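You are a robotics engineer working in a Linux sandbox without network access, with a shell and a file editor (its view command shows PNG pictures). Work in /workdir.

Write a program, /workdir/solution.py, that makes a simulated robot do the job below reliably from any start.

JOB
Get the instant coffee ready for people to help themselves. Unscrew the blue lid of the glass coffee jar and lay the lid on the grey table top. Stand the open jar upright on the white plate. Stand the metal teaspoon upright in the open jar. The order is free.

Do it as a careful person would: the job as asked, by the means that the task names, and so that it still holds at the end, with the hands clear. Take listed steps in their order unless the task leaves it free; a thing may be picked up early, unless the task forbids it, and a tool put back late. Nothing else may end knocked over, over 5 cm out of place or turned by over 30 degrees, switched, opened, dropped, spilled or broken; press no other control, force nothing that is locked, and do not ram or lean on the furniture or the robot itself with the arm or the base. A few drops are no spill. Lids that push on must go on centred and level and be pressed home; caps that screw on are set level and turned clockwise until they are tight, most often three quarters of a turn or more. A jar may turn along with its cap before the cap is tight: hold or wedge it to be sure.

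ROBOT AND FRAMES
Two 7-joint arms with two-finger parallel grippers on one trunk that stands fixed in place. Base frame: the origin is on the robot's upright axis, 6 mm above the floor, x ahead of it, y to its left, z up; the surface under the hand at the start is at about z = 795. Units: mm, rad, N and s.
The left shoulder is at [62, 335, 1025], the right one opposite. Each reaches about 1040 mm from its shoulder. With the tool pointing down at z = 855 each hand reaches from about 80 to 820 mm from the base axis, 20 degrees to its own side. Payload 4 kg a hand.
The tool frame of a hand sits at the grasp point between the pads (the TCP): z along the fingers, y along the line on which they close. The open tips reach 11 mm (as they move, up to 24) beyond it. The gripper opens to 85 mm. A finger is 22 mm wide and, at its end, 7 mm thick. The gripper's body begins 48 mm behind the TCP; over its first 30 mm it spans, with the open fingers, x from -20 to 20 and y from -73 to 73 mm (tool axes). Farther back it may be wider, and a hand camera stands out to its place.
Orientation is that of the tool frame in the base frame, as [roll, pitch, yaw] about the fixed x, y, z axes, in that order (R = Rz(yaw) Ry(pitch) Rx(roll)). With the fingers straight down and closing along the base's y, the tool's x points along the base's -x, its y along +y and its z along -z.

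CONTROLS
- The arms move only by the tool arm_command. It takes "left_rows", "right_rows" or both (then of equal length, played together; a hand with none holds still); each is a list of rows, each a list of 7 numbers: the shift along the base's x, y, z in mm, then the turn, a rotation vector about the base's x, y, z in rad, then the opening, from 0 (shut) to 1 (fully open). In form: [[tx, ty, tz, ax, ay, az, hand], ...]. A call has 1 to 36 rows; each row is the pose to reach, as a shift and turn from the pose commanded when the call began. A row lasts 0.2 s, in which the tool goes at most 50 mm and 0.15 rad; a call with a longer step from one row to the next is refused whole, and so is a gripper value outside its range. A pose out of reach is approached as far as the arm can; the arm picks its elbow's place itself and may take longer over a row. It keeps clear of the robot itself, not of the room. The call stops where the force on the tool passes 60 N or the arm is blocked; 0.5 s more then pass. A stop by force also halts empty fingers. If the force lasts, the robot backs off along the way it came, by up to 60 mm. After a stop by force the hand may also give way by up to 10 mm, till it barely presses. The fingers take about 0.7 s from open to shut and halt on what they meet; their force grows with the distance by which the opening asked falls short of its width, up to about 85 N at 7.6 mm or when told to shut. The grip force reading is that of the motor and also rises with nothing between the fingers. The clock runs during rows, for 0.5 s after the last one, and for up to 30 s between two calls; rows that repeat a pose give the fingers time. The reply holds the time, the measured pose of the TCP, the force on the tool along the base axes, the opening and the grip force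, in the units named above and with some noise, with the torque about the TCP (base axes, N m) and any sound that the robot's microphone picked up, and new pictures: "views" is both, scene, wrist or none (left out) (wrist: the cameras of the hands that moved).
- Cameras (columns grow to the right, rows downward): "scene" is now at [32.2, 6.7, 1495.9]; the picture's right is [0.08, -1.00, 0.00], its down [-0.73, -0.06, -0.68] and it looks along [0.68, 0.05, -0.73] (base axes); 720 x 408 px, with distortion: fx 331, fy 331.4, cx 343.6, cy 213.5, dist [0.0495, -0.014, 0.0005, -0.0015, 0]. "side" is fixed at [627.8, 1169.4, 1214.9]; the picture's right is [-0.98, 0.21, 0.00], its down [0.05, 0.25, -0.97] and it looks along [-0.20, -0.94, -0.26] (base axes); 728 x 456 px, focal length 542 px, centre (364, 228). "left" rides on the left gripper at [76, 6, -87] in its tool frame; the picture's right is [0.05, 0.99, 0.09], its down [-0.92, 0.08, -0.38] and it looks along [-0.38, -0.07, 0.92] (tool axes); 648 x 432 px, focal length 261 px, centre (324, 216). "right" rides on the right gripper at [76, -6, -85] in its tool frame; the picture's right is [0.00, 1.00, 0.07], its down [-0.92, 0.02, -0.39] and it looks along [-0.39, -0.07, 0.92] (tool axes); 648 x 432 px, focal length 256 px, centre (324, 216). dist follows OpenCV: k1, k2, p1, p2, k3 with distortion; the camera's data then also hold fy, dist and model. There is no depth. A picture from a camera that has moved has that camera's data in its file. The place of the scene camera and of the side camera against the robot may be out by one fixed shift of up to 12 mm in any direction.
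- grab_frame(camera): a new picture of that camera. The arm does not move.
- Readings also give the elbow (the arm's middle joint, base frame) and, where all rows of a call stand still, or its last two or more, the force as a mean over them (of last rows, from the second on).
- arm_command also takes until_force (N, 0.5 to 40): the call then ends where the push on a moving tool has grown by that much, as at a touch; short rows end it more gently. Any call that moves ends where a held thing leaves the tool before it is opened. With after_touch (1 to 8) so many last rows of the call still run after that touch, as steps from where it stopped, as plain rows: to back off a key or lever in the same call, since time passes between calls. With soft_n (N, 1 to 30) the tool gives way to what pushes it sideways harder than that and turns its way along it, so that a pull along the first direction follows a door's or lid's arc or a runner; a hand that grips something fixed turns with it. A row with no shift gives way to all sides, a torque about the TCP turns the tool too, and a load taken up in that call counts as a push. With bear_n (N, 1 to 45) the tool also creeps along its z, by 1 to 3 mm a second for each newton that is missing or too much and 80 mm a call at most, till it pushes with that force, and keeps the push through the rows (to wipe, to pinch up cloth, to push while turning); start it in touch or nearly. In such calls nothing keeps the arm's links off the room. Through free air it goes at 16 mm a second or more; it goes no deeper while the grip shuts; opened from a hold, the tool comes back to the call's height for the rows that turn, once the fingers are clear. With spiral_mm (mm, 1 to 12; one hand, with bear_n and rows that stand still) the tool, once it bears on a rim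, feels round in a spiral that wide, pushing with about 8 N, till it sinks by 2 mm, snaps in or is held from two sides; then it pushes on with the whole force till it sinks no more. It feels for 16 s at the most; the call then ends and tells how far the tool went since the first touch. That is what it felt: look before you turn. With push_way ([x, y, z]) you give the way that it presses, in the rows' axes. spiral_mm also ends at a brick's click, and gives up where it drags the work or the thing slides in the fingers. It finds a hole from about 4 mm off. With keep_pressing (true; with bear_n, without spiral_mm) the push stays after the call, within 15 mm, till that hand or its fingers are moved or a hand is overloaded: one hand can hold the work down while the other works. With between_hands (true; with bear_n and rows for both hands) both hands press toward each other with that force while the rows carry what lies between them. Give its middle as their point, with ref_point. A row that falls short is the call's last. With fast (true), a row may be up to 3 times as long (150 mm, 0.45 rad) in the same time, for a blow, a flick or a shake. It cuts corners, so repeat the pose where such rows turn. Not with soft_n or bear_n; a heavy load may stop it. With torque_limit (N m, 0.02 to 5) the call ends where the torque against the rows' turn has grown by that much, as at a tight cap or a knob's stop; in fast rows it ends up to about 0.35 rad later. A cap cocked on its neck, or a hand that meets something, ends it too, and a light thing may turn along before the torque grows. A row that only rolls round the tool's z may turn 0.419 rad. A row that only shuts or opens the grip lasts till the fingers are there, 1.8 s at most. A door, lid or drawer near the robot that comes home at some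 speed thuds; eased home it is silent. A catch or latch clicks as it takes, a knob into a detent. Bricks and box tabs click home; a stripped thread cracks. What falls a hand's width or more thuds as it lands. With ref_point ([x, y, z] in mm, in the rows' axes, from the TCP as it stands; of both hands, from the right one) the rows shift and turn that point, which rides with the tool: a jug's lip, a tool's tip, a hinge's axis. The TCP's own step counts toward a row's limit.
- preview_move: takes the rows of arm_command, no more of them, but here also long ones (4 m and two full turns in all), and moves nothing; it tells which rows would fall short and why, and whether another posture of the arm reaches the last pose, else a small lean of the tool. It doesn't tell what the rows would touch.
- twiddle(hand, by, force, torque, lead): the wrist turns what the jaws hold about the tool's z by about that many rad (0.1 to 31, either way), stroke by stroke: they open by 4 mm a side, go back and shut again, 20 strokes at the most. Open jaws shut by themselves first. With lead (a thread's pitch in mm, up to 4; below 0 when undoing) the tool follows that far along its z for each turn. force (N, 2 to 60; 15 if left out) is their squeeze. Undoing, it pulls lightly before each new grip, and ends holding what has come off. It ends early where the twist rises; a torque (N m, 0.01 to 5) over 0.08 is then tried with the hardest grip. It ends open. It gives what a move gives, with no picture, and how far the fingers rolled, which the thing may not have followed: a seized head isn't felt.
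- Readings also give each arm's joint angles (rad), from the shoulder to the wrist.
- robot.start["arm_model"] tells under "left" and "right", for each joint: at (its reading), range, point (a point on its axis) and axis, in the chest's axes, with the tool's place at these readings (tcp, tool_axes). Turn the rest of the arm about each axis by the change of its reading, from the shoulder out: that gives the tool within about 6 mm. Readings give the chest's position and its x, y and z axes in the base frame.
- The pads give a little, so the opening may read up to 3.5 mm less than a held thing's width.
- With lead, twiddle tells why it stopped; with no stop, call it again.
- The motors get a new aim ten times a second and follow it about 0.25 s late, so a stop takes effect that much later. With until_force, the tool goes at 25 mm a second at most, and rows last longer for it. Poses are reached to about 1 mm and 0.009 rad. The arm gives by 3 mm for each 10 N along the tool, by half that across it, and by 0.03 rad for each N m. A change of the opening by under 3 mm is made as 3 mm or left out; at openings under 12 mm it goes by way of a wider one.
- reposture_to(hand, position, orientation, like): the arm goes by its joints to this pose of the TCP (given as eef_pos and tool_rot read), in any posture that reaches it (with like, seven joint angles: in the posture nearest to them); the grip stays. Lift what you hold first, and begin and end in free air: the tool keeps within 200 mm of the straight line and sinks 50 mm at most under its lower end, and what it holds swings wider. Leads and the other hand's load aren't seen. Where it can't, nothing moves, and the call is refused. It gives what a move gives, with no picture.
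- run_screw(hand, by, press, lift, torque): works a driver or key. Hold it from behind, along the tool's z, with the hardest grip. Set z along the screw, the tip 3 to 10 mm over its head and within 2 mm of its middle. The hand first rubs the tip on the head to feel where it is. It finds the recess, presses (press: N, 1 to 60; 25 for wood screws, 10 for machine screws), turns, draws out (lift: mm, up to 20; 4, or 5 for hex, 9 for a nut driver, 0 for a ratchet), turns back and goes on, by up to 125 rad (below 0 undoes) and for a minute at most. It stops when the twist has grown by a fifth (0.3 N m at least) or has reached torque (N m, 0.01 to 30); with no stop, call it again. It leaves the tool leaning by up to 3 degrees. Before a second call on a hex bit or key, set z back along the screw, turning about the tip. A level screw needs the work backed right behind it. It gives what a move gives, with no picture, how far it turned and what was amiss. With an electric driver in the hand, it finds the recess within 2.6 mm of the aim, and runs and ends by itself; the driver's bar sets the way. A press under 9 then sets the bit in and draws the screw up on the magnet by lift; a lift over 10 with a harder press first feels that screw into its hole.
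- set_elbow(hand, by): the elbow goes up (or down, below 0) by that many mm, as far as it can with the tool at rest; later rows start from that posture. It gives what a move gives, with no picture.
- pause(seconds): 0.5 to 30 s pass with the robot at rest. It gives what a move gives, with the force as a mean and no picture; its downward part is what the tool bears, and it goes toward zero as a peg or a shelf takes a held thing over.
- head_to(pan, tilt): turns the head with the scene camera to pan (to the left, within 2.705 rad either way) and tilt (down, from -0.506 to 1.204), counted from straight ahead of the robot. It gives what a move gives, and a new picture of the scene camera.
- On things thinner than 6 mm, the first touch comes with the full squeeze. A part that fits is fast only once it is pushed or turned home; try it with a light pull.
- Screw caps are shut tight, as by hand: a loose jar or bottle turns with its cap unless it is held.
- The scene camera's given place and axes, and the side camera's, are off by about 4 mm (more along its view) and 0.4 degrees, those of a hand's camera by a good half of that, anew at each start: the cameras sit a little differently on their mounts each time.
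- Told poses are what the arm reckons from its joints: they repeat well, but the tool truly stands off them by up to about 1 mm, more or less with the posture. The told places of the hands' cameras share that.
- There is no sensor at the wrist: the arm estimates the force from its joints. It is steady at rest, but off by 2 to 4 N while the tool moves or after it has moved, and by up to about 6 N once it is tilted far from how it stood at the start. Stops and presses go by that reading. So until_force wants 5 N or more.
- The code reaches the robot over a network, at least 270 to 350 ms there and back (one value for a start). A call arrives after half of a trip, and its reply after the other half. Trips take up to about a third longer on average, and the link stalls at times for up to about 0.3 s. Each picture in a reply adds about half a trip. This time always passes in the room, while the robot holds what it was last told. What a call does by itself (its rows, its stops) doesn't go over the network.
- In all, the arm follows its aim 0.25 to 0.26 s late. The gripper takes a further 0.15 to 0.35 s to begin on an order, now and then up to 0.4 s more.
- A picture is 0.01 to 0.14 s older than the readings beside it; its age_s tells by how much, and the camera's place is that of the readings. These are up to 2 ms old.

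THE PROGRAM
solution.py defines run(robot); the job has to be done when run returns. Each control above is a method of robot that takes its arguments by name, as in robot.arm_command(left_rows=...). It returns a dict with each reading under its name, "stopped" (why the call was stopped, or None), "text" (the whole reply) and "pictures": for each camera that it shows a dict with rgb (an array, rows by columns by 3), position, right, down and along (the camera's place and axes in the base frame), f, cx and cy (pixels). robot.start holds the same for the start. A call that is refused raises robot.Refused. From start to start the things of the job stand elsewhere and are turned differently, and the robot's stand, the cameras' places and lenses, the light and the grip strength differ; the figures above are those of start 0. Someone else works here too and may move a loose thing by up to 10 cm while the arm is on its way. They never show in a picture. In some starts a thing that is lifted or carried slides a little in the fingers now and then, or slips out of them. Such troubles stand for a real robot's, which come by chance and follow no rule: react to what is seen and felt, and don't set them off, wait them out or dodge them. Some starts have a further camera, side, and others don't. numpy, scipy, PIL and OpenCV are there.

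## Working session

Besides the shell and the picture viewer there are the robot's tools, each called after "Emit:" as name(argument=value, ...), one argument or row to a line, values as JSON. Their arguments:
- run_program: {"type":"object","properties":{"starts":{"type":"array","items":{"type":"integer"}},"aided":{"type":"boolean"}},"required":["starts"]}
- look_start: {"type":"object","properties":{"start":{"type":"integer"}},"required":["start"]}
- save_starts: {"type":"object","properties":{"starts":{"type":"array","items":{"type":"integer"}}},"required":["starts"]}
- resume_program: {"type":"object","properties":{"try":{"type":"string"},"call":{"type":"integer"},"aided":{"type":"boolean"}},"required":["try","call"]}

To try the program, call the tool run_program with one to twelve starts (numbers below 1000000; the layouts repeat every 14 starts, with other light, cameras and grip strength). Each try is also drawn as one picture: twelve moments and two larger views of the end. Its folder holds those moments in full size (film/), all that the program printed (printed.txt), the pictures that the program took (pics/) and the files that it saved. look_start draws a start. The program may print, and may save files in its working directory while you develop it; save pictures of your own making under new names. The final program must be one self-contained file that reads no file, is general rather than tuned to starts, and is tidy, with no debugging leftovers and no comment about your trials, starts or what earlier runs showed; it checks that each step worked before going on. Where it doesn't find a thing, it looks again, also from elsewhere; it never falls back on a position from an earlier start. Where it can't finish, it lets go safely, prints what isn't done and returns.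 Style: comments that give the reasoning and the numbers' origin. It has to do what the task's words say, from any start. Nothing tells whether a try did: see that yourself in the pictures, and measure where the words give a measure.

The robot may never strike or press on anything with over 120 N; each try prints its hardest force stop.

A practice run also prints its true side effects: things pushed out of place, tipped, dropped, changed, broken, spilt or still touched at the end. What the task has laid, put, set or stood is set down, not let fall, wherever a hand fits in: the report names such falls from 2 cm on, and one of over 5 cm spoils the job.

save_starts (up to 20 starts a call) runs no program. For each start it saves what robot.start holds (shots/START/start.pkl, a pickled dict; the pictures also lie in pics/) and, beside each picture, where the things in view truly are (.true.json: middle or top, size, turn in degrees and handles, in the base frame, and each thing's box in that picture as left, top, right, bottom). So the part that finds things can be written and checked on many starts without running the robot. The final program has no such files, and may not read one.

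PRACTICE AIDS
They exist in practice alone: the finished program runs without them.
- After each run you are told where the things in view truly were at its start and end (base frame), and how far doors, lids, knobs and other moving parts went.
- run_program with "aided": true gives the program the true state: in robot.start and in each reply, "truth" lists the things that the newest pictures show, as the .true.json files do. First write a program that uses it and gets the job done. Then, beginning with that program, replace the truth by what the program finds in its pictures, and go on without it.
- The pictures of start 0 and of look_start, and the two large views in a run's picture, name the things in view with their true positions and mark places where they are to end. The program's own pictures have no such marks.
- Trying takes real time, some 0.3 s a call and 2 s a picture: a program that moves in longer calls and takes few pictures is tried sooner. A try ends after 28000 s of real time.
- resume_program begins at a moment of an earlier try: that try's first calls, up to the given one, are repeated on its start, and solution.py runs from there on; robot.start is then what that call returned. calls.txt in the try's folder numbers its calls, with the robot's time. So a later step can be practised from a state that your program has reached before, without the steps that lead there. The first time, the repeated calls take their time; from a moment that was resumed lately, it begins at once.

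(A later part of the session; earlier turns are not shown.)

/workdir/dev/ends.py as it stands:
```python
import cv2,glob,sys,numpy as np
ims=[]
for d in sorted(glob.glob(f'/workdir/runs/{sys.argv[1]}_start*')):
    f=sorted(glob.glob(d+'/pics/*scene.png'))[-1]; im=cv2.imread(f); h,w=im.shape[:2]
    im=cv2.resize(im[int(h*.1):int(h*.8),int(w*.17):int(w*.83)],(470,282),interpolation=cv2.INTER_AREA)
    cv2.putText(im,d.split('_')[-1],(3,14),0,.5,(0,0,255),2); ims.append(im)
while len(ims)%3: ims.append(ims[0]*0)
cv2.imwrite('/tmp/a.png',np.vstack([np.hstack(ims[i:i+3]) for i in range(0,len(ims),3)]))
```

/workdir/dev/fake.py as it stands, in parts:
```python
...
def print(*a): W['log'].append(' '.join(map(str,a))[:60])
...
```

Emit:
run_program(
  starts=[56,57,58,59,60,61,62,63,64,65,66,67],
  aided=false,
)

```text
start 56: the program ran to its end; ended at 435 s after 168 calls; force stops 0; side effects: none; picture: runs/041_start56/film.png
truly, at the start (base frame, mm): coffee jar middle [738.0, 64.0, 876.0], turned -178.0 degrees; sorting table top top [524.0, 60.0, 795.0], turned -85.0 degrees; side plate middle [694.0, 361.0, 804.0], turned 163.0 degrees; teaspoon middle [661.0, -61.0, 802.0], turned 92.0 degrees; requisition form middle [394.0, 180.0, 795.0], its own corners [[253.0, 287.0, 795.0], [255.0, 71.0, 795.0], [534.0, 74.0, 795.0], [532.0, 290.0, 795.0]], 100% lying open; original contract middle [461.0, -126.0, 796.0], turned -76.0 degrees; circular middle [372.0, 449.0, 795.0], its own corners [[220.0, 538.0, 795.0], [248.0, 324.0, 795.0], [525.0, 361.0, 795.0], [496.0, 575.0, 795.0]], 100% lying open
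truly, at the end (base frame, mm): coffee jar middle [690.0, 364.0, 882.0], turned -161.0 degrees; sorting table top top [524.0, 60.0, 795.0], turned -85.0 degrees; side plate middle [694.0, 361.0, 804.0], turned 163.0 degrees; teaspoon middle [690.0, 353.0, 888.0], turned -17.0 degrees; blank paper block middle [422.0, -409.0, 809.0], turned -89.0 degrees; circular middle [372.0, 449.0, 795.0], its own corners [[220.0, 538.0, 795.0], [248.0, 324.0, 795.0], [525.0, 361.0, 795.0], [496.0, 575.0, 795.0]], 100% lying open; mug middle [681.0, -306.0, 842.0], turned -92.0 degrees
Setback: the fingers missed the spoon
Done: the lid lies on the table, and the jar stands on the plate with the spoon in it.

start 57: the program ran to its end; ended at 450 s after 170 calls; force stops 0; side effects: none; picture: runs/041_start57/film.png
truly, at the start (base frame, mm): coffee jar middle [573.0, 147.0, 885.0], turned -58.0 degrees; sorting table top top [462.0, -41.0, 803.0], turned -89.0 degrees; side plate middle [636.0, 339.0, 813.0], turned 102.0 degrees; teaspoon middle [623.0, -104.0, 810.0], turned -3.0 degrees; lid middle [572.0, 147.0, 957.0], turned -58.0 degrees; original contract middle [393.0, -192.0, 805.0], turned -87.0 degrees; requisition form middle [340.0, 88.0, 803.0], its own corners [[207.0, 203.0, 803.0], [195.0, -12.0, 804.0], [473.0, -28.0, 803.0], [486.0, 187.0, 803.0]], 100% lying open
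truly, at the end (base frame, mm): coffee jar middle [636.0, 335.0, 891.0], turned -40.0 degrees; sorting table top top [462.0, -41.0, 803.0], turned -89.0 degrees; side plate middle [636.0, 339.0, 813.0], turned 102.0 degrees; teaspoon middle [635.0, 327.0, 890.0], turned -115.0 degrees; blank paper block middle [366.0, -436.0, 818.0], turned -84.0 degrees; mug middle [715.0, -423.0, 851.0], turned -64.0 degrees; circular middle [337.0, 358.0, 803.0], its own corners [[191.0, 456.0, 803.0], [205.0, 241.0, 803.0], [483.0, 259.0, 803.0], [470.0, 474.0, 803.0]], 100% lying open
Setback: the fingers missed the spoon
Setback: the spoon is not where it was
Done: the lid lies on the table, and the jar stands on the plate with the spoon in it.

start 58: the program ran to its end; ended at 363 s after 137 calls; force stops 0; side effects: none; picture: runs/041_start58/film.png
truly, at the start (base frame, mm): coffee jar middle [643.0, 52.0, 889.0], turned -67.0 degrees; sorting table top top [502.0, -31.0, 808.0], turned -96.0 degrees; side plate middle [709.0, 257.0, 818.0], turned 179.0 degrees; teaspoon middle [728.0, -281.0, 815.0], turned 107.0 degrees; lid middle [643.0, 52.0, 961.0], turned -67.0 degrees; original contract middle [384.0, -181.0, 810.0], turned -106.0 degrees; requisition form middle [397.0, 111.0, 808.0], its own corners [[279.0, 242.0, 808.0], [241.0, 30.0, 808.0], [515.0, -20.0, 808.0], [554.0, 193.0, 808.0]], 100% lying open; circular middle [426.0, 380.0, 808.0], its own corners [[293.0, 495.0, 808.0], [281.0, 280.0, 808.0], [560.0, 264.0, 808.0], [572.0, 480.0, 808.0]], 100% lying open
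truly, at the end (base frame, mm): coffee jar middle [711.0, 259.0, 896.0], turned -49.0 degrees; sorting table top top [502.0, -31.0, 808.0], turned -96.0 degrees; side plate middle [709.0, 257.0, 818.0], turned 179.0 degrees; teaspoon middle [710.0, 253.0, 899.0], turned -68.0 degrees; mug middle [643.0, -465.0, 855.0], turned -37.0 degrees; circular middle [426.0, 380.0, 808.0], its own corners [[293.0, 495.0, 808.0], [281.0, 280.0, 808.0], [560.0, 264.0, 808.0], [572.0, 480.0, 808.0]], 100% lying open; blank paper block middle [335.0, -474.0, 823.0], turned -101.0 degrees
Done: the lid lies on the table, and the jar stands on the plate with the spoon in it.

start 59: the program ran to its end; ended at 341 s after 135 calls; force stops 0; side effects: none; picture: runs/041_start59/film.png
truly, at the start (base frame, mm): coffee jar middle [490.0, 115.0, 883.0], turned 179.0 degrees; sorting table top top [542.0, -1.0, 801.0], turned 85.0 degrees; side plate middle [325.0, -136.0, 811.0], turned -96.0 degrees; teaspoon middle [304.0, 31.0, 808.0], turned 53.0 degrees; lid middle [490.0, 115.0, 955.0], turned -124.0 degrees; mug middle [421.0, 503.0, 849.0], turned 65.0 degrees
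truly, at the end (base frame, mm): coffee jar middle [326.0, -138.0, 889.0], turned -155.0 degrees; sorting table top top [542.0, -1.0, 801.0], turned 85.0 degrees; side plate middle [325.0, -135.0, 811.0], turned -96.0 degrees; teaspoon middle [323.0, -130.0, 892.0], turned 131.0 degrees; mug middle [421.0, 503.0, 849.0], turned 65.0 degrees; circular middle [627.0, -410.0, 801.0], its own corners [[763.0, -523.0, 801.0], [770.0, -307.0, 801.0], [491.0, -297.0, 801.0], [484.0, -513.0, 801.0]], 100% lying open; blank paper block middle [692.0, 455.0, 816.0], turned 85.0 degrees
Done: the lid lies on the table, and the jar stands on the plate with the spoon in it.

start 60: the program ran to its end; ended at 452 s after 179 calls; force stops 0; side effects: none; picture: runs/041_start60/film.png
truly, at the start (base frame, mm): coffee jar middle [678.0, -154.0, 889.0], turned -7.0 degrees; sorting table top top [457.0, -55.0, 808.0], turned -91.0 degrees; side plate middle [663.0, 181.0, 818.0], turned -128.0 degrees; teaspoon middle [531.0, -125.0, 815.0], turned 70.0 degrees; original contract middle [354.0, -268.0, 810.0], turned -72.0 degrees; requisition form middle [339.0, 77.0, 808.0], its own corners [[210.0, 197.0, 808.0], [191.0, -19.0, 808.0], [469.0, -43.0, 808.0], [488.0, 172.0, 808.0]], 100% lying open; lid middle [678.0, -154.0, 962.0], turned 10.0 degrees; circular middle [344.0, 347.0, 808.0], its own corners [[201.0, 450.0, 808.0], [208.0, 234.0, 808.0], [487.0, 244.0, 808.0], [479.0, 460.0, 808.0]], 100% lying open; blank paper block middle [318.0, -520.0, 823.0], turned -82.0 degrees
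truly, at the end (base frame, mm): coffee jar middle [665.0, 184.0, 896.0], turned 2.0 degrees; sorting table top top [457.0, -55.0, 808.0], turned -91.0 degrees; side plate middle [663.0, 181.0, 818.0], turned -128.0 degrees; teaspoon middle [666.0, 181.0, 900.0], turned -97.0 degrees; mug middle [598.0, -566.0, 855.0], turned -135.0 degrees; blank paper block middle [318.0, -520.0, 823.0], turned -82.0 degrees; lid middle [592.0, 347.0, 821.0], turned -31.0 degrees
Setback: the jar is not where it was
Done: the lid lies on the table, and the jar stands on the plate with the spoon in it.

start 61: the program ran to its end; ended at 339 s after 135 calls; force stops 0; side effects: none; picture: runs/041_start61/film.png
truly, at the start (base frame, mm): coffee jar middle [436.0, 226.0, 881.0], turned 20.0 degrees; sorting table top top [597.0, -17.0, 799.0], turned 87.0 degrees; side plate middle [430.0, -225.0, 809.0], turned 99.0 degrees; teaspoon middle [413.0, 70.0, 806.0], turned 104.0 degrees; lid middle [436.0, 226.0, 954.0], turned 108.0 degrees; mug middle [433.0, 394.0, 847.0], turned 81.0 degrees
truly, at the end (base frame, mm): coffee jar middle [430.0, -224.0, 887.0], turned 12.0 degrees; sorting table top top [597.0, -17.0, 799.0], turned 87.0 degrees; side plate middle [430.0, -225.0, 809.0], turned 99.0 degrees; teaspoon middle [430.0, -216.0, 893.0], turned -166.0 degrees; mug middle [433.0, 394.0, 847.0], turned 81.0 degrees; circular middle [697.0, -423.0, 800.0], its own corners [[836.0, -530.0, 799.0], [836.0, -314.0, 800.0], [557.0, -315.0, 799.0], [557.0, -531.0, 799.0]], 100% lying open
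Done: the lid lies on the table, and the jar stands on the plate with the spoon in it.

start 62: the program ran to its end; ended at 380 s after 139 calls; force stops 0; side effects: none; picture: runs/041_start62/film.png
truly, at the start (base frame, mm): coffee jar middle [743.0, -48.0, 889.0], turned -55.0 degrees; sorting table top top [529.0, 14.0, 808.0], turned -93.0 degrees; side plate middle [748.0, 311.0, 817.0], turned -140.0 degrees; teaspoon middle [665.0, -260.0, 815.0], turned -125.0 degrees; original contract middle [405.0, -110.0, 809.0], turned -94.0 degrees; requisition form middle [415.0, 150.0, 808.0], its own corners [[290.0, 274.0, 808.0], [264.0, 59.0, 808.0], [541.0, 26.0, 808.0], [567.0, 241.0, 808.0]], 100% lying open
truly, at the end (base frame, mm): coffee jar middle [752.0, 315.0, 895.0], turned -39.0 degrees; sorting table top top [529.0, 14.0, 808.0], turned -93.0 degrees; side plate middle [749.0, 311.0, 817.0], turned -140.0 degrees; teaspoon middle [755.0, 311.0, 899.0], turned -15.0 degrees; mug middle [657.0, -447.0, 855.0], turned -36.0 degrees; blank paper block middle [386.0, -443.0, 822.0], turned -93.0 degrees; circular middle [429.0, 420.0, 808.0], its own corners [[289.0, 527.0, 808.0], [290.0, 311.0, 808.0], [569.0, 312.0, 808.0], [568.0, 528.0, 808.0]], 100% lying open
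Done: the lid lies on the table, and the jar stands on the plate with the spoon in it.

start 63: the program ran to its end; ended at 358 s after 132 calls; force stops 0; side effects: none; picture: runs/041_start63/film.png
truly, at the start (base frame, mm): coffee jar middle [638.0, -32.0, 882.0], turned -80.0 degrees; sorting table top top [543.0, -26.0, 800.0], turned -89.0 degrees; side plate middle [746.0, 177.0, 810.0], turned 36.0 degrees; teaspoon middle [661.0, -301.0, 807.0], turned 8.0 degrees; lid middle [638.0, -32.0, 954.0], turned -39.0 degrees; original contract middle [427.0, -230.0, 802.0], turned -87.0 degrees; requisition form middle [421.0, 102.0, 800.0], its own corners [[288.0, 217.0, 800.0], [276.0, 2.0, 800.0], [555.0, -13.0, 800.0], [566.0, 203.0, 800.0]], 100% lying open; circular middle [417.0, 372.0, 800.0], its own corners [[270.0, 470.0, 800.0], [285.0, 255.0, 800.0], [563.0, 274.0, 800.0], [548.0, 490.0, 800.0]], 100% lying open
truly, at the end (base frame, mm): coffee jar middle [746.0, 173.0, 888.0], turned -54.0 degrees; sorting table top top [543.0, -26.0, 800.0], turned -89.0 degrees; side plate middle [746.0, 177.0, 810.0], turned 36.0 degrees; teaspoon middle [746.0, 167.0, 892.0], turned -32.0 degrees; blank paper block middle [426.0, -491.0, 815.0], turned -98.0 degrees; circular middle [417.0, 372.0, 800.0], its own corners [[270.0, 470.0, 800.0], [285.0, 255.0, 800.0], [563.0, 274.0, 800.0], [548.0, 490.0, 800.0]], 100% lying open; mug middle [712.0, -493.0, 848.0], turned -148.0 degrees
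Done: the lid lies on the table, and the jar stands on the plate with the spoon in it.

start 64: the program ran to its end; ended at 530 s after 216 calls; force stops 0; side effects: none; picture: runs/041_start64/film.png
truly, at the start (base frame, mm): coffee jar middle [757.0, -219.0, 872.0], turned -164.0 degrees; sorting table top top [496.0, -26.0, 790.0], turned -94.0 degrees; side plate middle [691.0, -9.0, 800.0], turned -67.0 degrees; teaspoon middle [599.0, -363.0, 797.0], turned 166.0 degrees; requisition form middle [384.0, 111.0, 791.0], its own corners [[260.0, 237.0, 791.0], [231.0, 23.0, 791.0], [508.0, -14.0, 791.0], [536.0, 200.0, 791.0]], 100% lying open; original contract middle [365.0, -164.0, 792.0], turned -91.0 degrees; blank paper block middle [342.0, -459.0, 805.0], turned -90.0 degrees; lid middle [757.0, -219.0, 944.0], turned -164.0 degrees
truly, at the end (base frame, mm): coffee jar middle [694.0, -6.0, 878.0], turned -143.0 degrees; sorting table top top [496.0, -26.0, 790.0], turned -94.0 degrees; side plate middle [691.0, -9.0, 800.0], turned -67.0 degrees; teaspoon middle [692.0, -7.0, 882.0], turned -69.0 degrees; mug middle [637.0, -476.0, 838.0], turned -144.0 degrees; blank paper block middle [342.0, -459.0, 805.0], turned -90.0 degrees; circular middle [401.0, 381.0, 791.0], its own corners [[262.0, 490.0, 791.0], [260.0, 274.0, 791.0], [539.0, 271.0, 791.0], [541.0, 487.0, 791.0]], 100% lying open
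Setback: stopped in row 5 (right hand): the held thing left the tool; the commanded pose is now the measured one
Setback: the fingers missed the spoon
Done: the lid lies on the table, and the jar stands on the plate with the spoon in it.

start 65: the program ran to its end; ended at 466 s after 183 calls; force stops 0; side effects: none; picture: runs/041_start65/film.png
truly, at the start (base frame, mm): coffee jar middle [632.0, -65.0, 872.0], turned -165.0 degrees; sorting table top top [454.0, -9.0, 790.0], turned -91.0 degrees; side plate middle [646.0, 331.0, 800.0], turned -25.0 degrees; teaspoon middle [601.0, -222.0, 797.0], turned 165.0 degrees; requisition form middle [336.0, 123.0, 790.0], its own corners [[206.0, 242.0, 790.0], [188.0, 27.0, 790.0], [466.0, 4.0, 790.0], [484.0, 219.0, 790.0]], 100% lying open; lid middle [632.0, -65.0, 944.0], turned -85.0 degrees; circular middle [340.0, 393.0, 790.0], its own corners [[196.0, 496.0, 790.0], [204.0, 280.0, 790.0], [483.0, 290.0, 790.0], [475.0, 506.0, 790.0]], 100% lying open; original contract middle [405.0, -151.0, 792.0], turned -97.0 degrees
truly, at the end (base frame, mm): coffee jar middle [640.0, 336.0, 878.0], turned -155.0 degrees; sorting table top top [454.0, -9.0, 790.0], turned -91.0 degrees; side plate middle [646.0, 331.0, 800.0], turned -25.0 degrees; teaspoon middle [640.0, 332.0, 884.0], turned -114.0 degrees; blank paper block middle [378.0, -471.0, 805.0], turned -89.0 degrees; mug middle [665.0, -424.0, 838.0], turned -136.0 degrees
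Setback: stopped in row 4 (right hand): the held thing left the tool; the commanded pose is now the measured one
Done: the lid lies on the table, and the jar stands on the plate with the spoon in it.

start 66: the program ran to its end; ended at 361 s after 137 calls; force stops 0; side effects: none; picture: runs/041_start66/film.png
truly, at the start (base frame, mm): coffee jar middle [724.0, -105.0, 881.0], turned 75.0 degrees; sorting table top top [621.0, -125.0, 800.0], turned -85.0 degrees; side plate middle [751.0, 166.0, 809.0], turned 43.0 degrees; teaspoon middle [849.0, -149.0, 807.0], turned -95.0 degrees; circular middle [465.0, 262.0, 800.0], its own corners [[312.0, 349.0, 800.0], [343.0, 135.0, 800.0], [619.0, 175.0, 800.0], [588.0, 389.0, 800.0]], 100% lying open; requisition form middle [490.0, -7.0, 800.0], its own corners [[348.0, 98.0, 800.0], [353.0, -118.0, 800.0], [632.0, -111.0, 800.0], [627.0, 104.0, 800.0]], 100% lying open
truly, at the end (base frame, mm): coffee jar middle [748.0, 168.0, 887.0], turned 53.0 degrees; sorting table top top [621.0, -125.0, 800.0], turned -85.0 degrees; side plate middle [751.0, 166.0, 809.0], turned 43.0 degrees; teaspoon middle [747.0, 163.0, 893.0], turned -130.0 degrees; blank paper block middle [594.0, -572.0, 814.0], turned -94.0 degrees; lid middle [659.0, 321.0, 812.0], turned 44.0 degrees; original contract middle [608.0, -311.0, 801.0], turned -90.0 degrees; circular middle [465.0, 262.0, 800.0], its own corners [[312.0, 349.0, 800.0], [343.0, 135.0, 800.0], [619.0, 175.0, 800.0], [588.0, 389.0, 800.0]], 100% lying open
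Done: the lid lies on the table, and the jar stands on the plate with the spoon in it.

start 67: the program ran to its end; ended at 543 s after 207 calls; force stops 0; side effects: none; picture: runs/041_start67/film.png
truly, at the start (base frame, mm): coffee jar middle [713.0, 47.0, 878.0], turned -147.0 degrees; sorting table top top [492.0, 92.0, 796.0], turned -85.0 degrees; side plate middle [627.0, 460.0, 806.0], turned -12.0 degrees; teaspoon middle [762.0, -126.0, 803.0], turned -53.0 degrees; requisition form middle [361.0, 210.0, 797.0], its own corners [[219.0, 315.0, 797.0], [224.0, 99.0, 797.0], [503.0, 106.0, 797.0], [498.0, 322.0, 797.0]], 100% lying open; original contract middle [494.0, -38.0, 798.0], turned -79.0 degrees; lid middle [713.0, 47.0, 950.0], turned -128.0 degrees; blank paper block middle [515.0, -310.0, 811.0], turned -78.0 degrees; circular middle [335.0, 479.0, 797.0], its own corners [[182.0, 566.0, 797.0], [213.0, 352.0, 797.0], [489.0, 393.0, 797.0], [458.0, 606.0, 797.0]], 100% lying open
truly, at the end (base frame, mm): coffee jar middle [627.0, 462.0, 884.0], turned -115.0 degrees; sorting table top top [492.0, 92.0, 796.0], turned -85.0 degrees; side plate middle [627.0, 460.0, 806.0], turned -12.0 degrees; teaspoon middle [627.0, 459.0, 886.0], turned -87.0 degrees; blank paper block middle [515.0, -310.0, 811.0], turned -78.0 degrees; circular middle [335.0, 479.0, 797.0], its own corners [[182.0, 566.0, 797.0], [213.0, 352.0, 797.0], [489.0, 393.0, 797.0], [458.0, 606.0, 797.0]], 100% lying open
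Setback: the fingers missed the spoon
Setback: the spoon is not where it was
Setback: stopped in row 5 (right hand): the held thing left the tool; the commanded pose is now the measured one
Done: the lid lies on the table, and the jar stands on the plate with the spoon in it.
```

```bash
cd /workdir && python dev/ends.py 041
```

```text
(no output)
```

View /tmp/a.png

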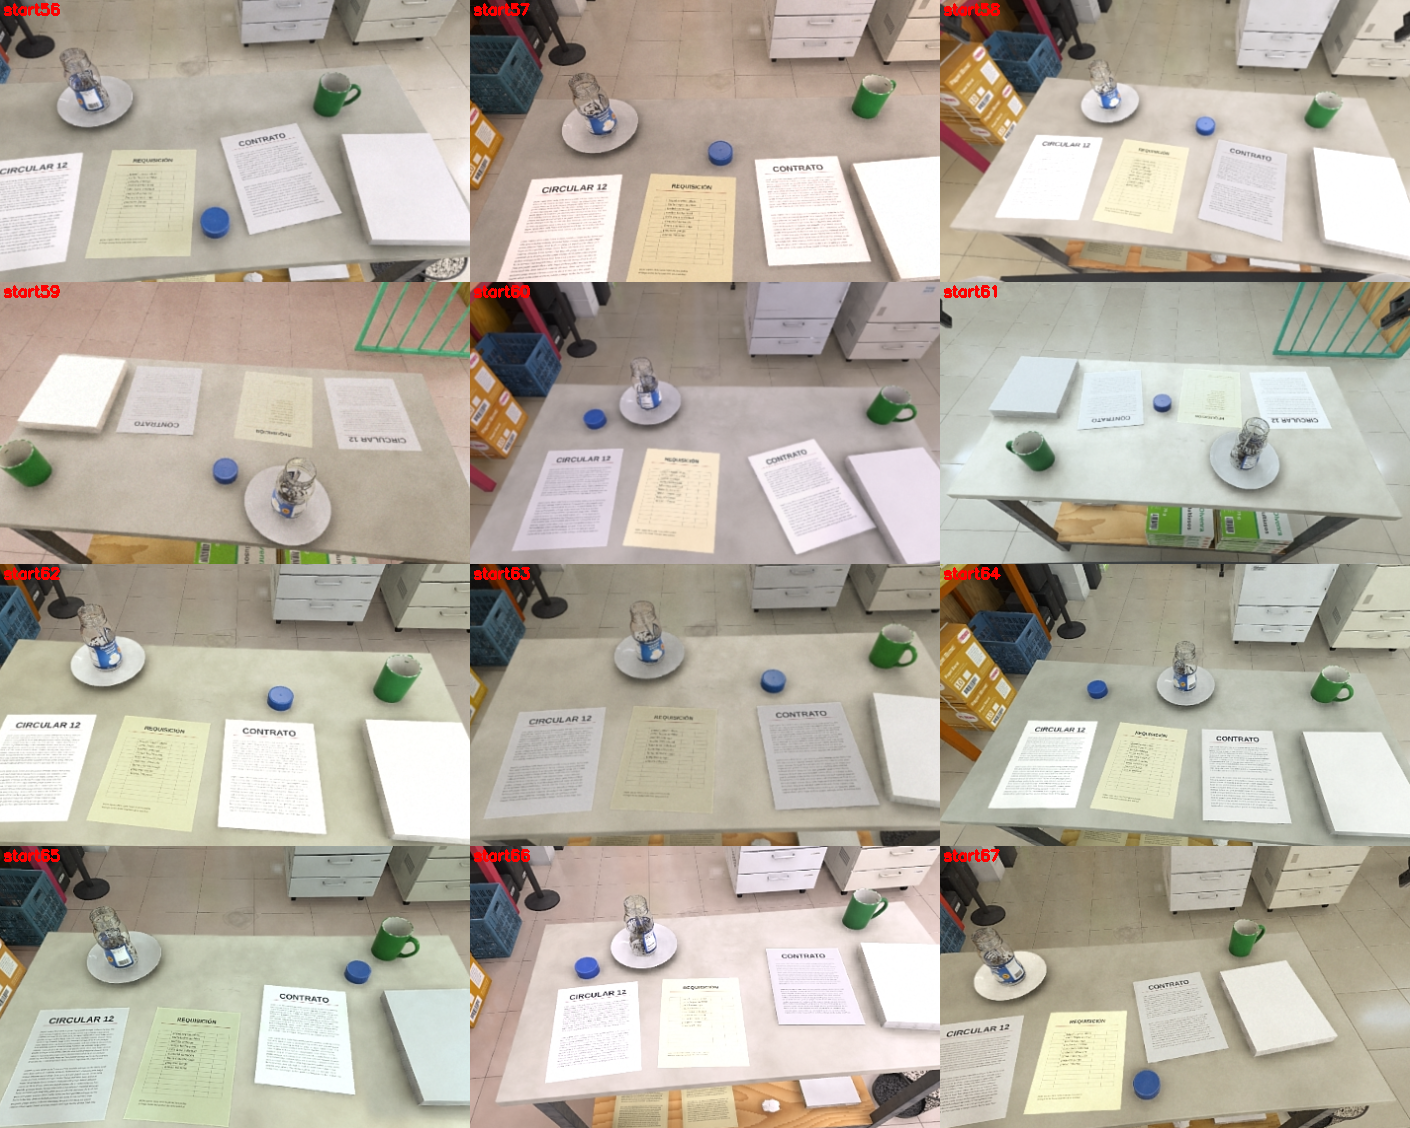

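```bash
cd /workdir && cmp solution.py dev/final_041.py && cat > dev/seq.py <<'EOF'
import sys,glob,re
for d in sorted(glob.glob(f'/workdir/runs/{sys.argv[1]}_start*')):
    if len(sys.argv)>2 and d.split('start')[-1] not in sys.argv[2:]: continue
    s=''.join({'reposture_to':'r','grab_frame':'p','arm_command':'a','twiddle':'T','head_to':'h'}.get(l.split()[-1],'?') for l in open(d+'/calls.txt'))
    s=re.sub(r'(?:[ra]*?r[ra]*pp){0}r+pp[ra]+pp[ra]+pp[ra]+ppp',' [S] ',s)
    print(d[-2:],re.sub(r'(.)\1{2,}',lambda m:f'{m[1]}{len(m[0])}',s))
EOF
python dev/seq.py 041
```

```text
56 h [S] r3papa5rrpaaTa3ra7rraarrpa8 [S] rpa8ra [S] rpa7rara5r4ppaapa6rara [S] 
57 h [S] r3papa5rrpaaTa3ra7raarpa8 [S] rpa8ra [S] rrprpa7rara5r5ppaapa6rrara [S] 
58 h [S] r4papa5rrpaaTa3ra7raarpa8 [S] rpara6rara5r4ppaapa6rara [S] 
59 h [S] r3papa4rparpaaTa3ra14 [S] rpara6r3ara5r4ppaapa6rara [S] 
60 h [S] r4papa [S] r4papa4rparpaaTa3ra14 [S]  [S] rrpa9ra5r4ppaapa6rara [S] 
61 h [S] r3papaarpaaTa3rra7raarpa8 [S] rpara6rara5r3ppaapa6rara [S] 
62 h [S] r3papa5rpaaTa3ra7raarrpa8 [S] rpara6rrara5r4ppaapa6rara [S] 
63 h [S] r3papaarpaaTa3ra7raarpa8 [S] rpa7rrara5r4ppaapa6rara [S] 
64 h [S] r4papa5rpaaTa3rra7raarpa8 [S] rpara7ra [S] rpara7rra [S] rpara6rara5r4ppaapa6rara [S]  [S] 
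65 h [S] r3papaarpaaTa3ra7raarpa8 [S]  [S] rrpa8ra [S] rrpara6rara5r5ppaapa6rrara [S] 
66 h [S] r3papa5rpaaTa3ra7raarpa8 [S] rpa7r3ara5r6ppaapa6rara [S] 
67 h [S] r3papa5rrpaaTa3ra7rraarrpa8 [S] rpara7ra [S] rprrpara7ra [S] rpara6rara5r5prppaapa6rrara [S] 
```

Emit:
run_program(
  starts=[68,69,70,71,72,73,74,75,78,80,81,82],
  aided=false,
)

```text
start 68: the program ran to its end; ended at 448 s after 161 calls; force stops 0; side effects: none; picture: runs/042_start68/film.png
truly, at the start (base frame, mm): coffee jar middle [724.0, -82.0, 877.0], turned -116.0 degrees; sorting table top top [610.0, -96.0, 796.0], turned -97.0 degrees; side plate middle [804.0, 267.0, 806.0], turned 74.0 degrees; teaspoon middle [770.0, -281.0, 803.0], turned 128.0 degrees; requisition form middle [507.0, 47.0, 796.0], its own corners [[391.0, 180.0, 796.0], [349.0, -32.0, 796.0], [623.0, -85.0, 796.0], [665.0, 127.0, 796.0]], 100% lying open; circular middle [540.0, 315.0, 796.0], its own corners [[408.0, 433.0, 796.0], [393.0, 217.0, 796.0], [672.0, 198.0, 796.0], [687.0, 413.0, 796.0]], 100% lying open; lid middle [724.0, -82.0, 950.0], turned -72.0 degrees
truly, at the end (base frame, mm): coffee jar middle [804.0, 267.0, 883.0], turned -89.0 degrees; sorting table top top [610.0, -96.0, 796.0], turned -97.0 degrees; side plate middle [804.0, 267.0, 806.0], turned 74.0 degrees; teaspoon middle [808.0, 260.0, 890.0], turned -14.0 degrees; blank paper block middle [418.0, -545.0, 811.0], turned -98.0 degrees; circular middle [540.0, 315.0, 796.0], its own corners [[408.0, 433.0, 796.0], [393.0, 217.0, 796.0], [672.0, 198.0, 796.0], [687.0, 413.0, 796.0]], 100% lying open; original contract middle [508.0, -266.0, 798.0], turned -118.0 degrees; mug middle [713.0, -593.0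, 843.0], turned -46.0 degrees
Setback: the jar is not where it was
Done: the lid lies on the table, and the jar stands on the plate with the spoon in it.

start 69: the program ran to its end; ended at 418 s after 159 calls; force stops 0; side effects: none; picture: runs/042_start69/film.png
truly, at the start (base frame, mm): coffee jar middle [684.0, -80.0, 883.0], turned -60.0 degrees; sorting table top top [513.0, 0.0, 801.0], turned -94.0 degrees; side plate middle [717.0, 375.0, 811.0], turned 169.0 degrees; teaspoon middle [603.0, -205.0, 808.0], turned 82.0 degrees; requisition form middle [404.0, 139.0, 802.0], its own corners [[282.0, 266.0, 802.0], [250.0, 53.0, 802.0], [526.0, 12.0, 802.0], [558.0, 225.0, 802.0]], 100% lying open; lid middle [684.0, -80.0, 955.0], turned -46.0 degrees; original contract middle [422.0, -108.0, 803.0], turned -95.0 degrees; blank paper block middle [380.0, -446.0, 816.0], turned -101.0 degrees
truly, at the end (base frame, mm): coffee jar middle [719.0, 376.0, 889.0], turned -29.0 degrees; sorting table top top [513.0, 0.0, 801.0], turned -94.0 degrees; side plate middle [717.0, 375.0, 811.0], turned 169.0 degrees; teaspoon middle [718.0, 369.0, 891.0], turned -90.0 degrees; blank paper block middle [380.0, -446.0, 816.0], turned -101.0 degrees; circular middle [425.0, 408.0, 802.0], its own corners [[288.0, 520.0, 802.0], [283.0, 304.0, 802.0], [562.0, 297.0, 802.0], [567.0, 512.0, 802.0]], 100% lying open
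Done: the lid lies on the table, and the jar stands on the plate with the spoon in it.

start 70: the program ran to its end; ended at 514 s after 197 calls; force stops 0; side effects: none; picture: runs/042_start70/film.png
truly, at the start (base frame, mm): coffee jar middle [738.0, 64.0, 876.0], turned -178.0 degrees; sorting table top top [524.0, 60.0, 795.0], turned -85.0 degrees; side plate middle [694.0, 361.0, 804.0], turned 163.0 degrees; teaspoon middle [661.0, -61.0, 802.0], turned 92.0 degrees; requisition form middle [394.0, 180.0, 795.0], its own corners [[253.0, 287.0, 795.0], [255.0, 71.0, 795.0], [534.0, 74.0, 795.0], [532.0, 290.0, 795.0]], 100% lying open; original contract middle [461.0, -126.0, 796.0], turned -76.0 degrees; circular middle [372.0, 449.0, 795.0], its own corners [[220.0, 538.0, 795.0], [248.0, 324.0, 795.0], [525.0, 361.0, 795.0], [496.0, 575.0, 795.0]], 100% lying open
truly, at the end (base frame, mm): coffee jar middle [693.0, 358.0, 882.0], turned -167.0 degrees; sorting table top top [524.0, 60.0, 795.0], turned -85.0 degrees; side plate middle [694.0, 361.0, 804.0], turned 163.0 degrees; teaspoon middle [689.0, 349.0, 878.0], turned -73.0 degrees; blank paper block middle [422.0, -409.0, 809.0], turned -89.0 degrees; circular middle [372.0, 449.0, 795.0], its own corners [[220.0, 538.0, 795.0], [248.0, 324.0, 795.0], [525.0, 361.0, 795.0], [496.0, 575.0, 795.0]], 100% lying open; mug middle [681.0, -306.0, 842.0], turned -92.0 degrees
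Setback: the jar is not where it was
Setback: stopped (right hand): the held thing left the tool; the commanded pose is now the measured one
Done: the lid lies on the table, and the jar stands on the plate with the spoon in it.

start 71: the program ran to its end; ended at 387 s after 140 calls; force stops 0; side effects: none; picture: runs/042_start71/film.png
truly, at the start (base frame, mm): coffee jar middle [573.0, 147.0, 885.0], turned -58.0 degrees; sorting table top top [462.0, -41.0, 803.0], turned -89.0 degrees; side plate middle [636.0, 339.0, 813.0], turned 102.0 degrees; teaspoon middle [623.0, -104.0, 810.0], turned -3.0 degrees; lid middle [572.0, 147.0, 957.0], turned -58.0 degrees; original contract middle [393.0, -192.0, 805.0], turned -87.0 degrees; requisition form middle [340.0, 88.0, 803.0], its own corners [[207.0, 203.0, 803.0], [195.0, -12.0, 804.0], [473.0, -28.0, 803.0], [486.0, 187.0, 803.0]], 100% lying open
truly, at the end (base frame, mm): coffee jar middle [639.0, 338.0, 891.0], turned -40.0 degrees; sorting table top top [462.0, -41.0, 803.0], turned -89.0 degrees; side plate middle [636.0, 339.0, 813.0], turned 102.0 degrees; teaspoon middle [641.0, 335.0, 894.0], turned -98.0 degrees; blank paper block middle [366.0, -436.0, 818.0], turned -84.0 degrees; mug middle [715.0, -423.0, 851.0], turned -64.0 degrees; circular middle [337.0, 358.0, 803.0], its own corners [[191.0, 456.0, 803.0], [205.0, 241.0, 803.0], [483.0, 259.0, 803.0], [470.0, 474.0, 803.0]], 100% lying open
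Done: the lid lies on the table, and the jar stands on the plate with the spoon in it.

start 72: the program ran to its end; ended at 492 s after 183 calls; force stops 0; side effects: none; picture: runs/042_start72/film.png
truly, at the start (base frame, mm): coffee jar middle [643.0, 52.0, 889.0], turned -67.0 degrees; sorting table top top [502.0, -31.0, 808.0], turned -96.0 degrees; side plate middle [709.0, 257.0, 818.0], turned 179.0 degrees; teaspoon middle [728.0, -281.0, 815.0], turned 107.0 degrees; lid middle [643.0, 52.0, 961.0], turned -67.0 degrees; original contract middle [384.0, -181.0, 810.0], turned -106.0 degrees; requisition form middle [397.0, 111.0, 808.0], its own corners [[279.0, 242.0, 808.0], [241.0, 30.0, 808.0], [515.0, -20.0, 808.0], [554.0, 193.0, 808.0]], 100% lying open; circular middle [426.0, 380.0, 808.0], its own corners [[293.0, 495.0, 808.0], [281.0, 280.0, 808.0], [560.0, 264.0, 808.0], [572.0, 480.0, 808.0]], 100% lying open
truly, at the end (base frame, mm): coffee jar middle [708.0, 256.0, 896.0], turned -50.0 degrees; sorting table top top [502.0, -31.0, 808.0], turned -96.0 degrees; side plate middle [709.0, 257.0, 818.0], turned 179.0 degrees; teaspoon middle [709.0, 250.0, 900.0], turned -168.0 degrees; mug middle [643.0, -465.0, 855.0], turned -37.0 degrees; blank paper block middle [335.0, -474.0, 823.0], turned -101.0 degrees; circular middle [426.0, 380.0, 808.0], its own corners [[293.0, 495.0, 808.0], [281.0, 280.0, 808.0], [560.0, 264.0, 808.0], [572.0, 480.0, 808.0]], 100% lying open
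Setback: the fingers missed the spoon
Done: the lid lies on the table, and the jar stands on the plate with the spoon in it.

start 73: the program ran to its end; ended at 357 s after 135 calls; force stops 0; side effects: none; picture: runs/042_start73/film.png
truly, at the start (base frame, mm): coffee jar middle [490.0, 115.0, 883.0], turned 179.0 degrees; sorting table top top [542.0, -1.0, 801.0], turned 85.0 degrees; side plate middle [325.0, -136.0, 811.0], turned -96.0 degrees; teaspoon middle [304.0, 31.0, 808.0], turned 53.0 degrees; lid middle [490.0, 115.0, 955.0], turned -124.0 degrees; mug middle [421.0, 503.0, 849.0], turned 65.0 degrees
truly, at the end (base frame, mm): coffee jar middle [327.0, -134.0, 889.0], turned -155.0 degrees; sorting table top top [542.0, -1.0, 801.0], turned 85.0 degrees; side plate middle [325.0, -136.0, 811.0], turned -96.0 degrees; teaspoon middle [326.0, -128.0, 890.0], turned 123.0 degrees; mug middle [421.0, 503.0, 849.0], turned 65.0 degrees; circular middle [627.0, -410.0, 801.0], its own corners [[763.0, -523.0, 801.0], [770.0, -307.0, 801.0], [491.0, -297.0, 801.0], [484.0, -513.0, 801.0]], 100% lying open; blank paper block middle [692.0, 455.0, 816.0], turned 85.0 degrees
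Done: the lid lies on the table, and the jar stands on the plate with the spoon in it.

start 74: the program ran to its end; ended at 348 s after 132 calls; force stops 0; side effects: none; picture: runs/042_start74/film.png
truly, at the start (base frame, mm): coffee jar middle [678.0, -154.0, 889.0], turned -7.0 degrees; sorting table top top [457.0, -55.0, 808.0], turned -91.0 degrees; side plate middle [663.0, 181.0, 818.0], turned -128.0 degrees; teaspoon middle [531.0, -125.0, 815.0], turned 70.0 degrees; requisition form middle [339.0, 77.0, 808.0], its own corners [[210.0, 197.0, 808.0], [191.0, -19.0, 808.0], [469.0, -43.0, 808.0], [488.0, 172.0, 808.0]], 100% lying open; original contract middle [354.0, -268.0, 810.0], turned -72.0 degrees; lid middle [678.0, -154.0, 962.0], turned 10.0 degrees; circular middle [344.0, 347.0, 808.0], its own corners [[201.0, 450.0, 808.0], [208.0, 234.0, 808.0], [487.0, 244.0, 808.0], [479.0, 460.0, 808.0]], 100% lying open
truly, at the end (base frame, mm): coffee jar middle [659.0, 179.0, 896.0], turned 0.0 degrees; sorting table top top [457.0, -55.0, 808.0], turned -91.0 degrees; side plate middle [663.0, 181.0, 818.0], turned -128.0 degrees; teaspoon middle [658.0, 174.0, 901.0], turned -41.0 degrees; mug middle [598.0, -566.0, 855.0], turned -135.0 degrees; lid middle [577.0, 336.0, 821.0], turned -34.0 degrees; blank paper block middle [318.0, -520.0, 823.0], turned -82.0 degrees; circular middle [344.0, 347.0, 808.0], its own corners [[201.0, 450.0, 808.0], [208.0, 234.0, 808.0], [487.0, 244.0, 808.0], [479.0, 460.0, 808.0]], 100% lying open; original contract middle [354.0, -268.0, 810.0], turned -72.0 degrees
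Done: the lid lies on the table, and the jar stands on the plate with the spoon in it.

start 75: the program ran to its end; ended at 346 s after 135 calls; force stops 0; side effects: none; picture: runs/042_start75/film.png
truly, at the start (base frame, mm): coffee jar middle [436.0, 226.0, 881.0], turned 20.0 degrees; sorting table top top [597.0, -17.0, 799.0], turned 87.0 degrees; side plate middle [430.0, -225.0, 809.0], turned 99.0 degrees; teaspoon middle [413.0, 70.0, 806.0], turned 104.0 degrees; lid middle [436.0, 226.0, 954.0], turned 108.0 degrees; mug middle [433.0, 394.0, 847.0], turned 81.0 degrees; requisition form middle [710.0, -153.0, 800.0], its own corners [[836.0, -277.0, 799.0], [862.0, -62.0, 800.0], [585.0, -29.0, 799.0], [559.0, -243.0, 799.0]], 100% lying open
truly, at the end (base frame, mm): coffee jar middle [428.0, -225.0, 887.0], turned 12.0 degrees; sorting table top top [597.0, -17.0, 799.0], turned 87.0 degrees; side plate middle [430.0, -225.0, 809.0], turned 99.0 degrees; teaspoon middle [429.0, -217.0, 891.0], turned 174.0 degrees; mug middle [433.0, 394.0, 847.0], turned 81.0 degrees; circular middle [697.0, -422.0, 800.0], its own corners [[837.0, -530.0, 799.0], [836.0, -314.0, 800.0], [557.0, -315.0, 799.0], [558.0, -531.0, 799.0]], 100% lying open
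Done: the lid lies on the table, and the jar stands on the plate with the spoon in it.

start 78: the program ran to its end; ended at 437 s after 167 calls; force stops 0; side effects: none; picture: runs/042_start78/film.png
truly, at the start (base frame, mm): coffee jar middle [757.0, -219.0, 872.0], turned -164.0 degrees; sorting table top top [496.0, -26.0, 790.0], turned -94.0 degrees; side plate middle [691.0, -9.0, 800.0], turned -67.0 degrees; teaspoon middle [599.0, -363.0, 797.0], turned 166.0 degrees; requisition form middle [384.0, 111.0, 791.0], its own corners [[260.0, 237.0, 791.0], [231.0, 23.0, 791.0], [508.0, -14.0, 791.0], [536.0, 200.0, 791.0]], 100% lying open; original contract middle [365.0, -164.0, 792.0], turned -91.0 degrees; lid middle [757.0, -219.0, 944.0], turned -164.0 degrees; blank paper block middle [342.0, -459.0, 805.0], turned -90.0 degrees
truly, at the end (base frame, mm): coffee jar middle [691.0, -7.0, 878.0], turned -138.0 degrees; sorting table top top [496.0, -26.0, 790.0], turned -94.0 degrees; side plate middle [691.0, -9.0, 800.0], turned -67.0 degrees; teaspoon middle [693.0, -17.0, 880.0], turned -48.0 degrees; mug middle [637.0, -476.0, 838.0], turned -144.0 degrees; blank paper block middle [342.0, -459.0, 805.0], turned -90.0 degrees; circular middle [401.0, 381.0, 791.0], its own corners [[262.0, 490.0, 791.0], [260.0, 274.0, 791.0], [539.0, 271.0, 791.0], [541.0, 487.0, 791.0]], 100% lying open
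Setback: the fingers missed the spoon
Done: the lid lies on the table, and the jar stands on the plate with the spoon in it.

start 80: the program ran to its end; ended at 425 s after 163 calls; force stops 0; side effects: none; picture: runs/042_start80/film.png
truly, at the start (base frame, mm): coffee jar middle [724.0, -106.0, 881.0], turned 75.0 degrees; sorting table top top [621.0, -125.0, 800.0], turned -85.0 degrees; side plate middle [751.0, 166.0, 809.0], turned 43.0 degrees; teaspoon middle [849.0, -150.0, 807.0], turned -95.0 degrees; lid middle [724.0, -106.0, 953.0], turned 75.0 degrees; requisition form middle [490.0, -7.0, 800.0], its own corners [[348.0, 98.0, 800.0], [353.0, -118.0, 800.0], [632.0, -112.0, 800.0], [627.0, 104.0, 800.0]], 100% lying open; circular middle [465.0, 262.0, 800.0], its own corners [[312.0, 349.0, 800.0], [343.0, 135.0, 800.0], [619.0, 175.0, 800.0], [588.0, 389.0, 800.0]], 100% lying open; original contract middle [608.0, -311.0, 801.0], turned -90.0 degrees
truly, at the end (base frame, mm): coffee jar middle [753.0, 166.0, 887.0], turned 58.0 degrees; sorting table top top [621.0, -125.0, 800.0], turned -85.0 degrees; side plate middle [751.0, 166.0, 809.0], turned 43.0 degrees; teaspoon middle [752.0, 161.0, 889.0], turned -22.0 degrees; blank paper block middle [594.0, -572.0, 814.0], turned -94.0 degrees; lid middle [655.0, 321.0, 812.0], turned 44.0 degrees; original contract middle [608.0, -311.0, 801.0], turned -90.0 degrees; circular middle [465.0, 262.0, 800.0], its own corners [[312.0, 349.0, 800.0], [343.0, 135.0, 800.0], [619.0, 175.0, 800.0], [588.0, 389.0, 800.0]], 100% lying open
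Setback: the fingers missed the spoon
Done: the lid lies on the table, and the jar stands on the plate with the spoon in it.

start 81: the program ran to its end; ended at 377 s after 141 calls; force stops 0; side effects: none; picture: runs/042_start81/film.png
truly, at the start (base frame, mm): coffee jar middle [713.0, 47.0, 878.0], turned -147.0 degrees; sorting table top top [492.0, 92.0, 796.0], turned -85.0 degrees; side plate middle [627.0, 460.0, 806.0], turned -12.0 degrees; teaspoon middle [762.0, -126.0, 803.0], turned -53.0 degrees; requisition form middle [361.0, 210.0, 797.0], its own corners [[219.0, 315.0, 797.0], [224.0, 99.0, 797.0], [503.0, 106.0, 797.0], [498.0, 322.0, 797.0]], 100% lying open; original contract middle [494.0, -38.0, 798.0], turned -79.0 degrees; blank paper block middle [515.0, -310.0, 811.0], turned -78.0 degrees; lid middle [713.0, 47.0, 950.0], turned -128.0 degrees
truly, at the end (base frame, mm): coffee jar middle [630.0, 459.0, 884.0], turned -121.0 degrees; sorting table top top [492.0, 92.0, 796.0], turned -85.0 degrees; side plate middle [627.0, 460.0, 806.0], turned -12.0 degrees; teaspoon middle [630.0, 455.0, 888.0], turned -57.0 degrees; blank paper block middle [515.0, -310.0, 811.0], turned -78.0 degrees; circular middle [335.0, 479.0, 797.0], its own corners [[182.0, 566.0, 797.0], [213.0, 352.0, 797.0], [489.0, 393.0, 797.0], [458.0, 606.0, 797.0]], 100% lying open
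Done: the lid lies on the table, and the jar stands on the plate with the spoon in it.

start 82: the program ran to its end; ended at 1021 s after 400 calls; force stops 0; side effects: none; picture: runs/042_start82/film.png
truly, at the start (base frame, mm): coffee jar middle [724.0, -82.0, 877.0], turned -116.0 degrees; sorting table top top [610.0, -96.0, 796.0], turned -97.0 degrees; side plate middle [804.0, 267.0, 806.0], turned 74.0 degrees; teaspoon middle [770.0, -281.0, 803.0], turned 128.0 degrees; requisition form middle [507.0, 47.0, 796.0], its own corners [[391.0, 180.0, 796.0], [349.0, -32.0, 796.0], [623.0, -85.0, 796.0], [665.0, 127.0, 796.0]], 100% lying open; original contract middle [508.0, -266.0, 798.0], turned -118.0 degrees; circular middle [540.0, 315.0, 796.0], its own corners [[408.0, 433.0, 796.0], [393.0, 217.0, 796.0], [672.0, 198.0, 796.0], [687.0, 413.0, 796.0]], 100% lying open
truly, at the end (base frame, mm): coffee jar middle [805.0, 266.0, 883.0], turned -87.0 degrees; sorting table top top [610.0, -96.0, 796.0], turned -97.0 degrees; side plate middle [804.0, 267.0, 806.0], turned 74.0 degrees; teaspoon middle [564.0, 57.0, 803.0], turned -94.0 degrees; blank paper block middle [418.0, -545.0, 811.0], turned -98.0 degrees; circular middle [540.0, 315.0, 796.0], its own corners [[408.0, 433.0, 796.0], [393.0, 217.0, 796.0], [672.0, 198.0, 796.0], [687.0, 413.0, 796.0]], 100% lying open; original contract middle [508.0, -266.0, 798.0], turned -118.0 degrees; mug middle [713.0, -593.0, 843.0], turned -46.0 degrees; lid middle [692.0, -348.0, 809.0], turned -39.0 degrees
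Setback: the jar is not where it was
Setback: stopped (left hand): the held thing left the tool; the commanded pose is now the measured one
Setback: the spoon is not where it was
Setback: the spoon is not where it was
Setback: the spoon is not where it was
Setback: the spoon is not where it was
Setback: the spoon was not picked up
Setback: stopped in row 6 (right hand): the held thing left the tool; the commanded pose is now the measured one
Setback: the spoon is not where it was
Setback: the spoon is not where it was
Setback: the spoon is not where it was
Setback: the spoon is not where it was
Setback: the spoon was not picked up
Setback: the spoon is not where it was
Setback: the spoon is not where it was
Setback: the spoon is not where it was
Setback: the spoon is not where it was
Setback: the spoon was not picked up
Setback: the spoon is not where it was
Setback: the fingers missed the spoon
Setback: the spoon is not where it was
Setback: the spoon is not where it was
Setback: the spoon is not where it was
Setback: the spoon is not where it was
Setback: the spoon was not picked up
Setback: the spoon is not where it was
Setback: the spoon is not where it was
Setback: the spoon is not where it was
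Setback: the spoon is not where it was
Setback: the spoon was not picked up
Not done: the spoon was not stood in the jar
```

```bash
cd /workdir && python dev/seq.py 042; python dev/ends.py 042; python - <<'EOF'
import cv2
a=cv2.imread('/tmp/a.png'); cv2.imwrite('/tmp/a.png',cv2.resize(a,None,fx=.75,fy=.75,interpolation=cv2.INTER_AREA))
EOF
```

```text
68 h [S] r3p [S] r3papa5rpaaTa3ra7raarrpa8 [S] rpa7rara5r4ppaapa6rara [S] 
69 h [S] r3papa5rrpaaTa5ra7rraarrpa8 [S] rpa7rara5r4ppaapa6rara [S]  [S] 
70 h [S] r3papa [S] r3papa5rpaaTa3ra7rraarrpa8 [S] rpara6rara [S] rpara6rara5r4ppaapa6rara [S] 
71 h [S] r3papa5rrpaaTa3ra7raarpa8 [S] rpara6rara5r5ppaapa6rrara [S] 
72 h [S] r4papa5rpaaTa3ra7raarpa8 [S]  [S] rrpa8ra [S] rrpa7rara5r4ppaapa6rara [S] 
73 h [S] r3papa4rparpaaTa3ra14 [S] rpara6r3ara5r4ppaapa6rara [S] 
74 h [S] r4papa4rparpaaTa3ra14 [S] rpa9ra5r4ppaapa6rara [S] 
75 h [S] rarpapaarpaaTa3rra7raarpa8 [S] rpa7rara5r3ppaapa6rara [S] 
78 h [S] r4papa5rpaaTa3rra7raarpa8 [S] rpara7ra [S] rpara6rara5r4ppaapa6rara [S] 
80 h [S] r3papa5rpaaTa3ra7raarpa8 [S] rpa8ra [S] rpara6rara5r4ppaapa6rara [S] 
81 h [S] r3papa5rrpaaTa3ra7rraarrpa8 [S] rpa7rara5r5ppaapa6rrara [S] 
82 h [S] r3pap [S] r3papa5rpaaTa3ra7raarrpa8 [S] rpara6rara5rraara [S] rprprprp [S] rpara7ra [S] rprprprrp [S] rprprprrp [S] rprpara7ra [S] rprprprrp [S] rprprpr3p [S]  [S]  [S]  [S] 
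```

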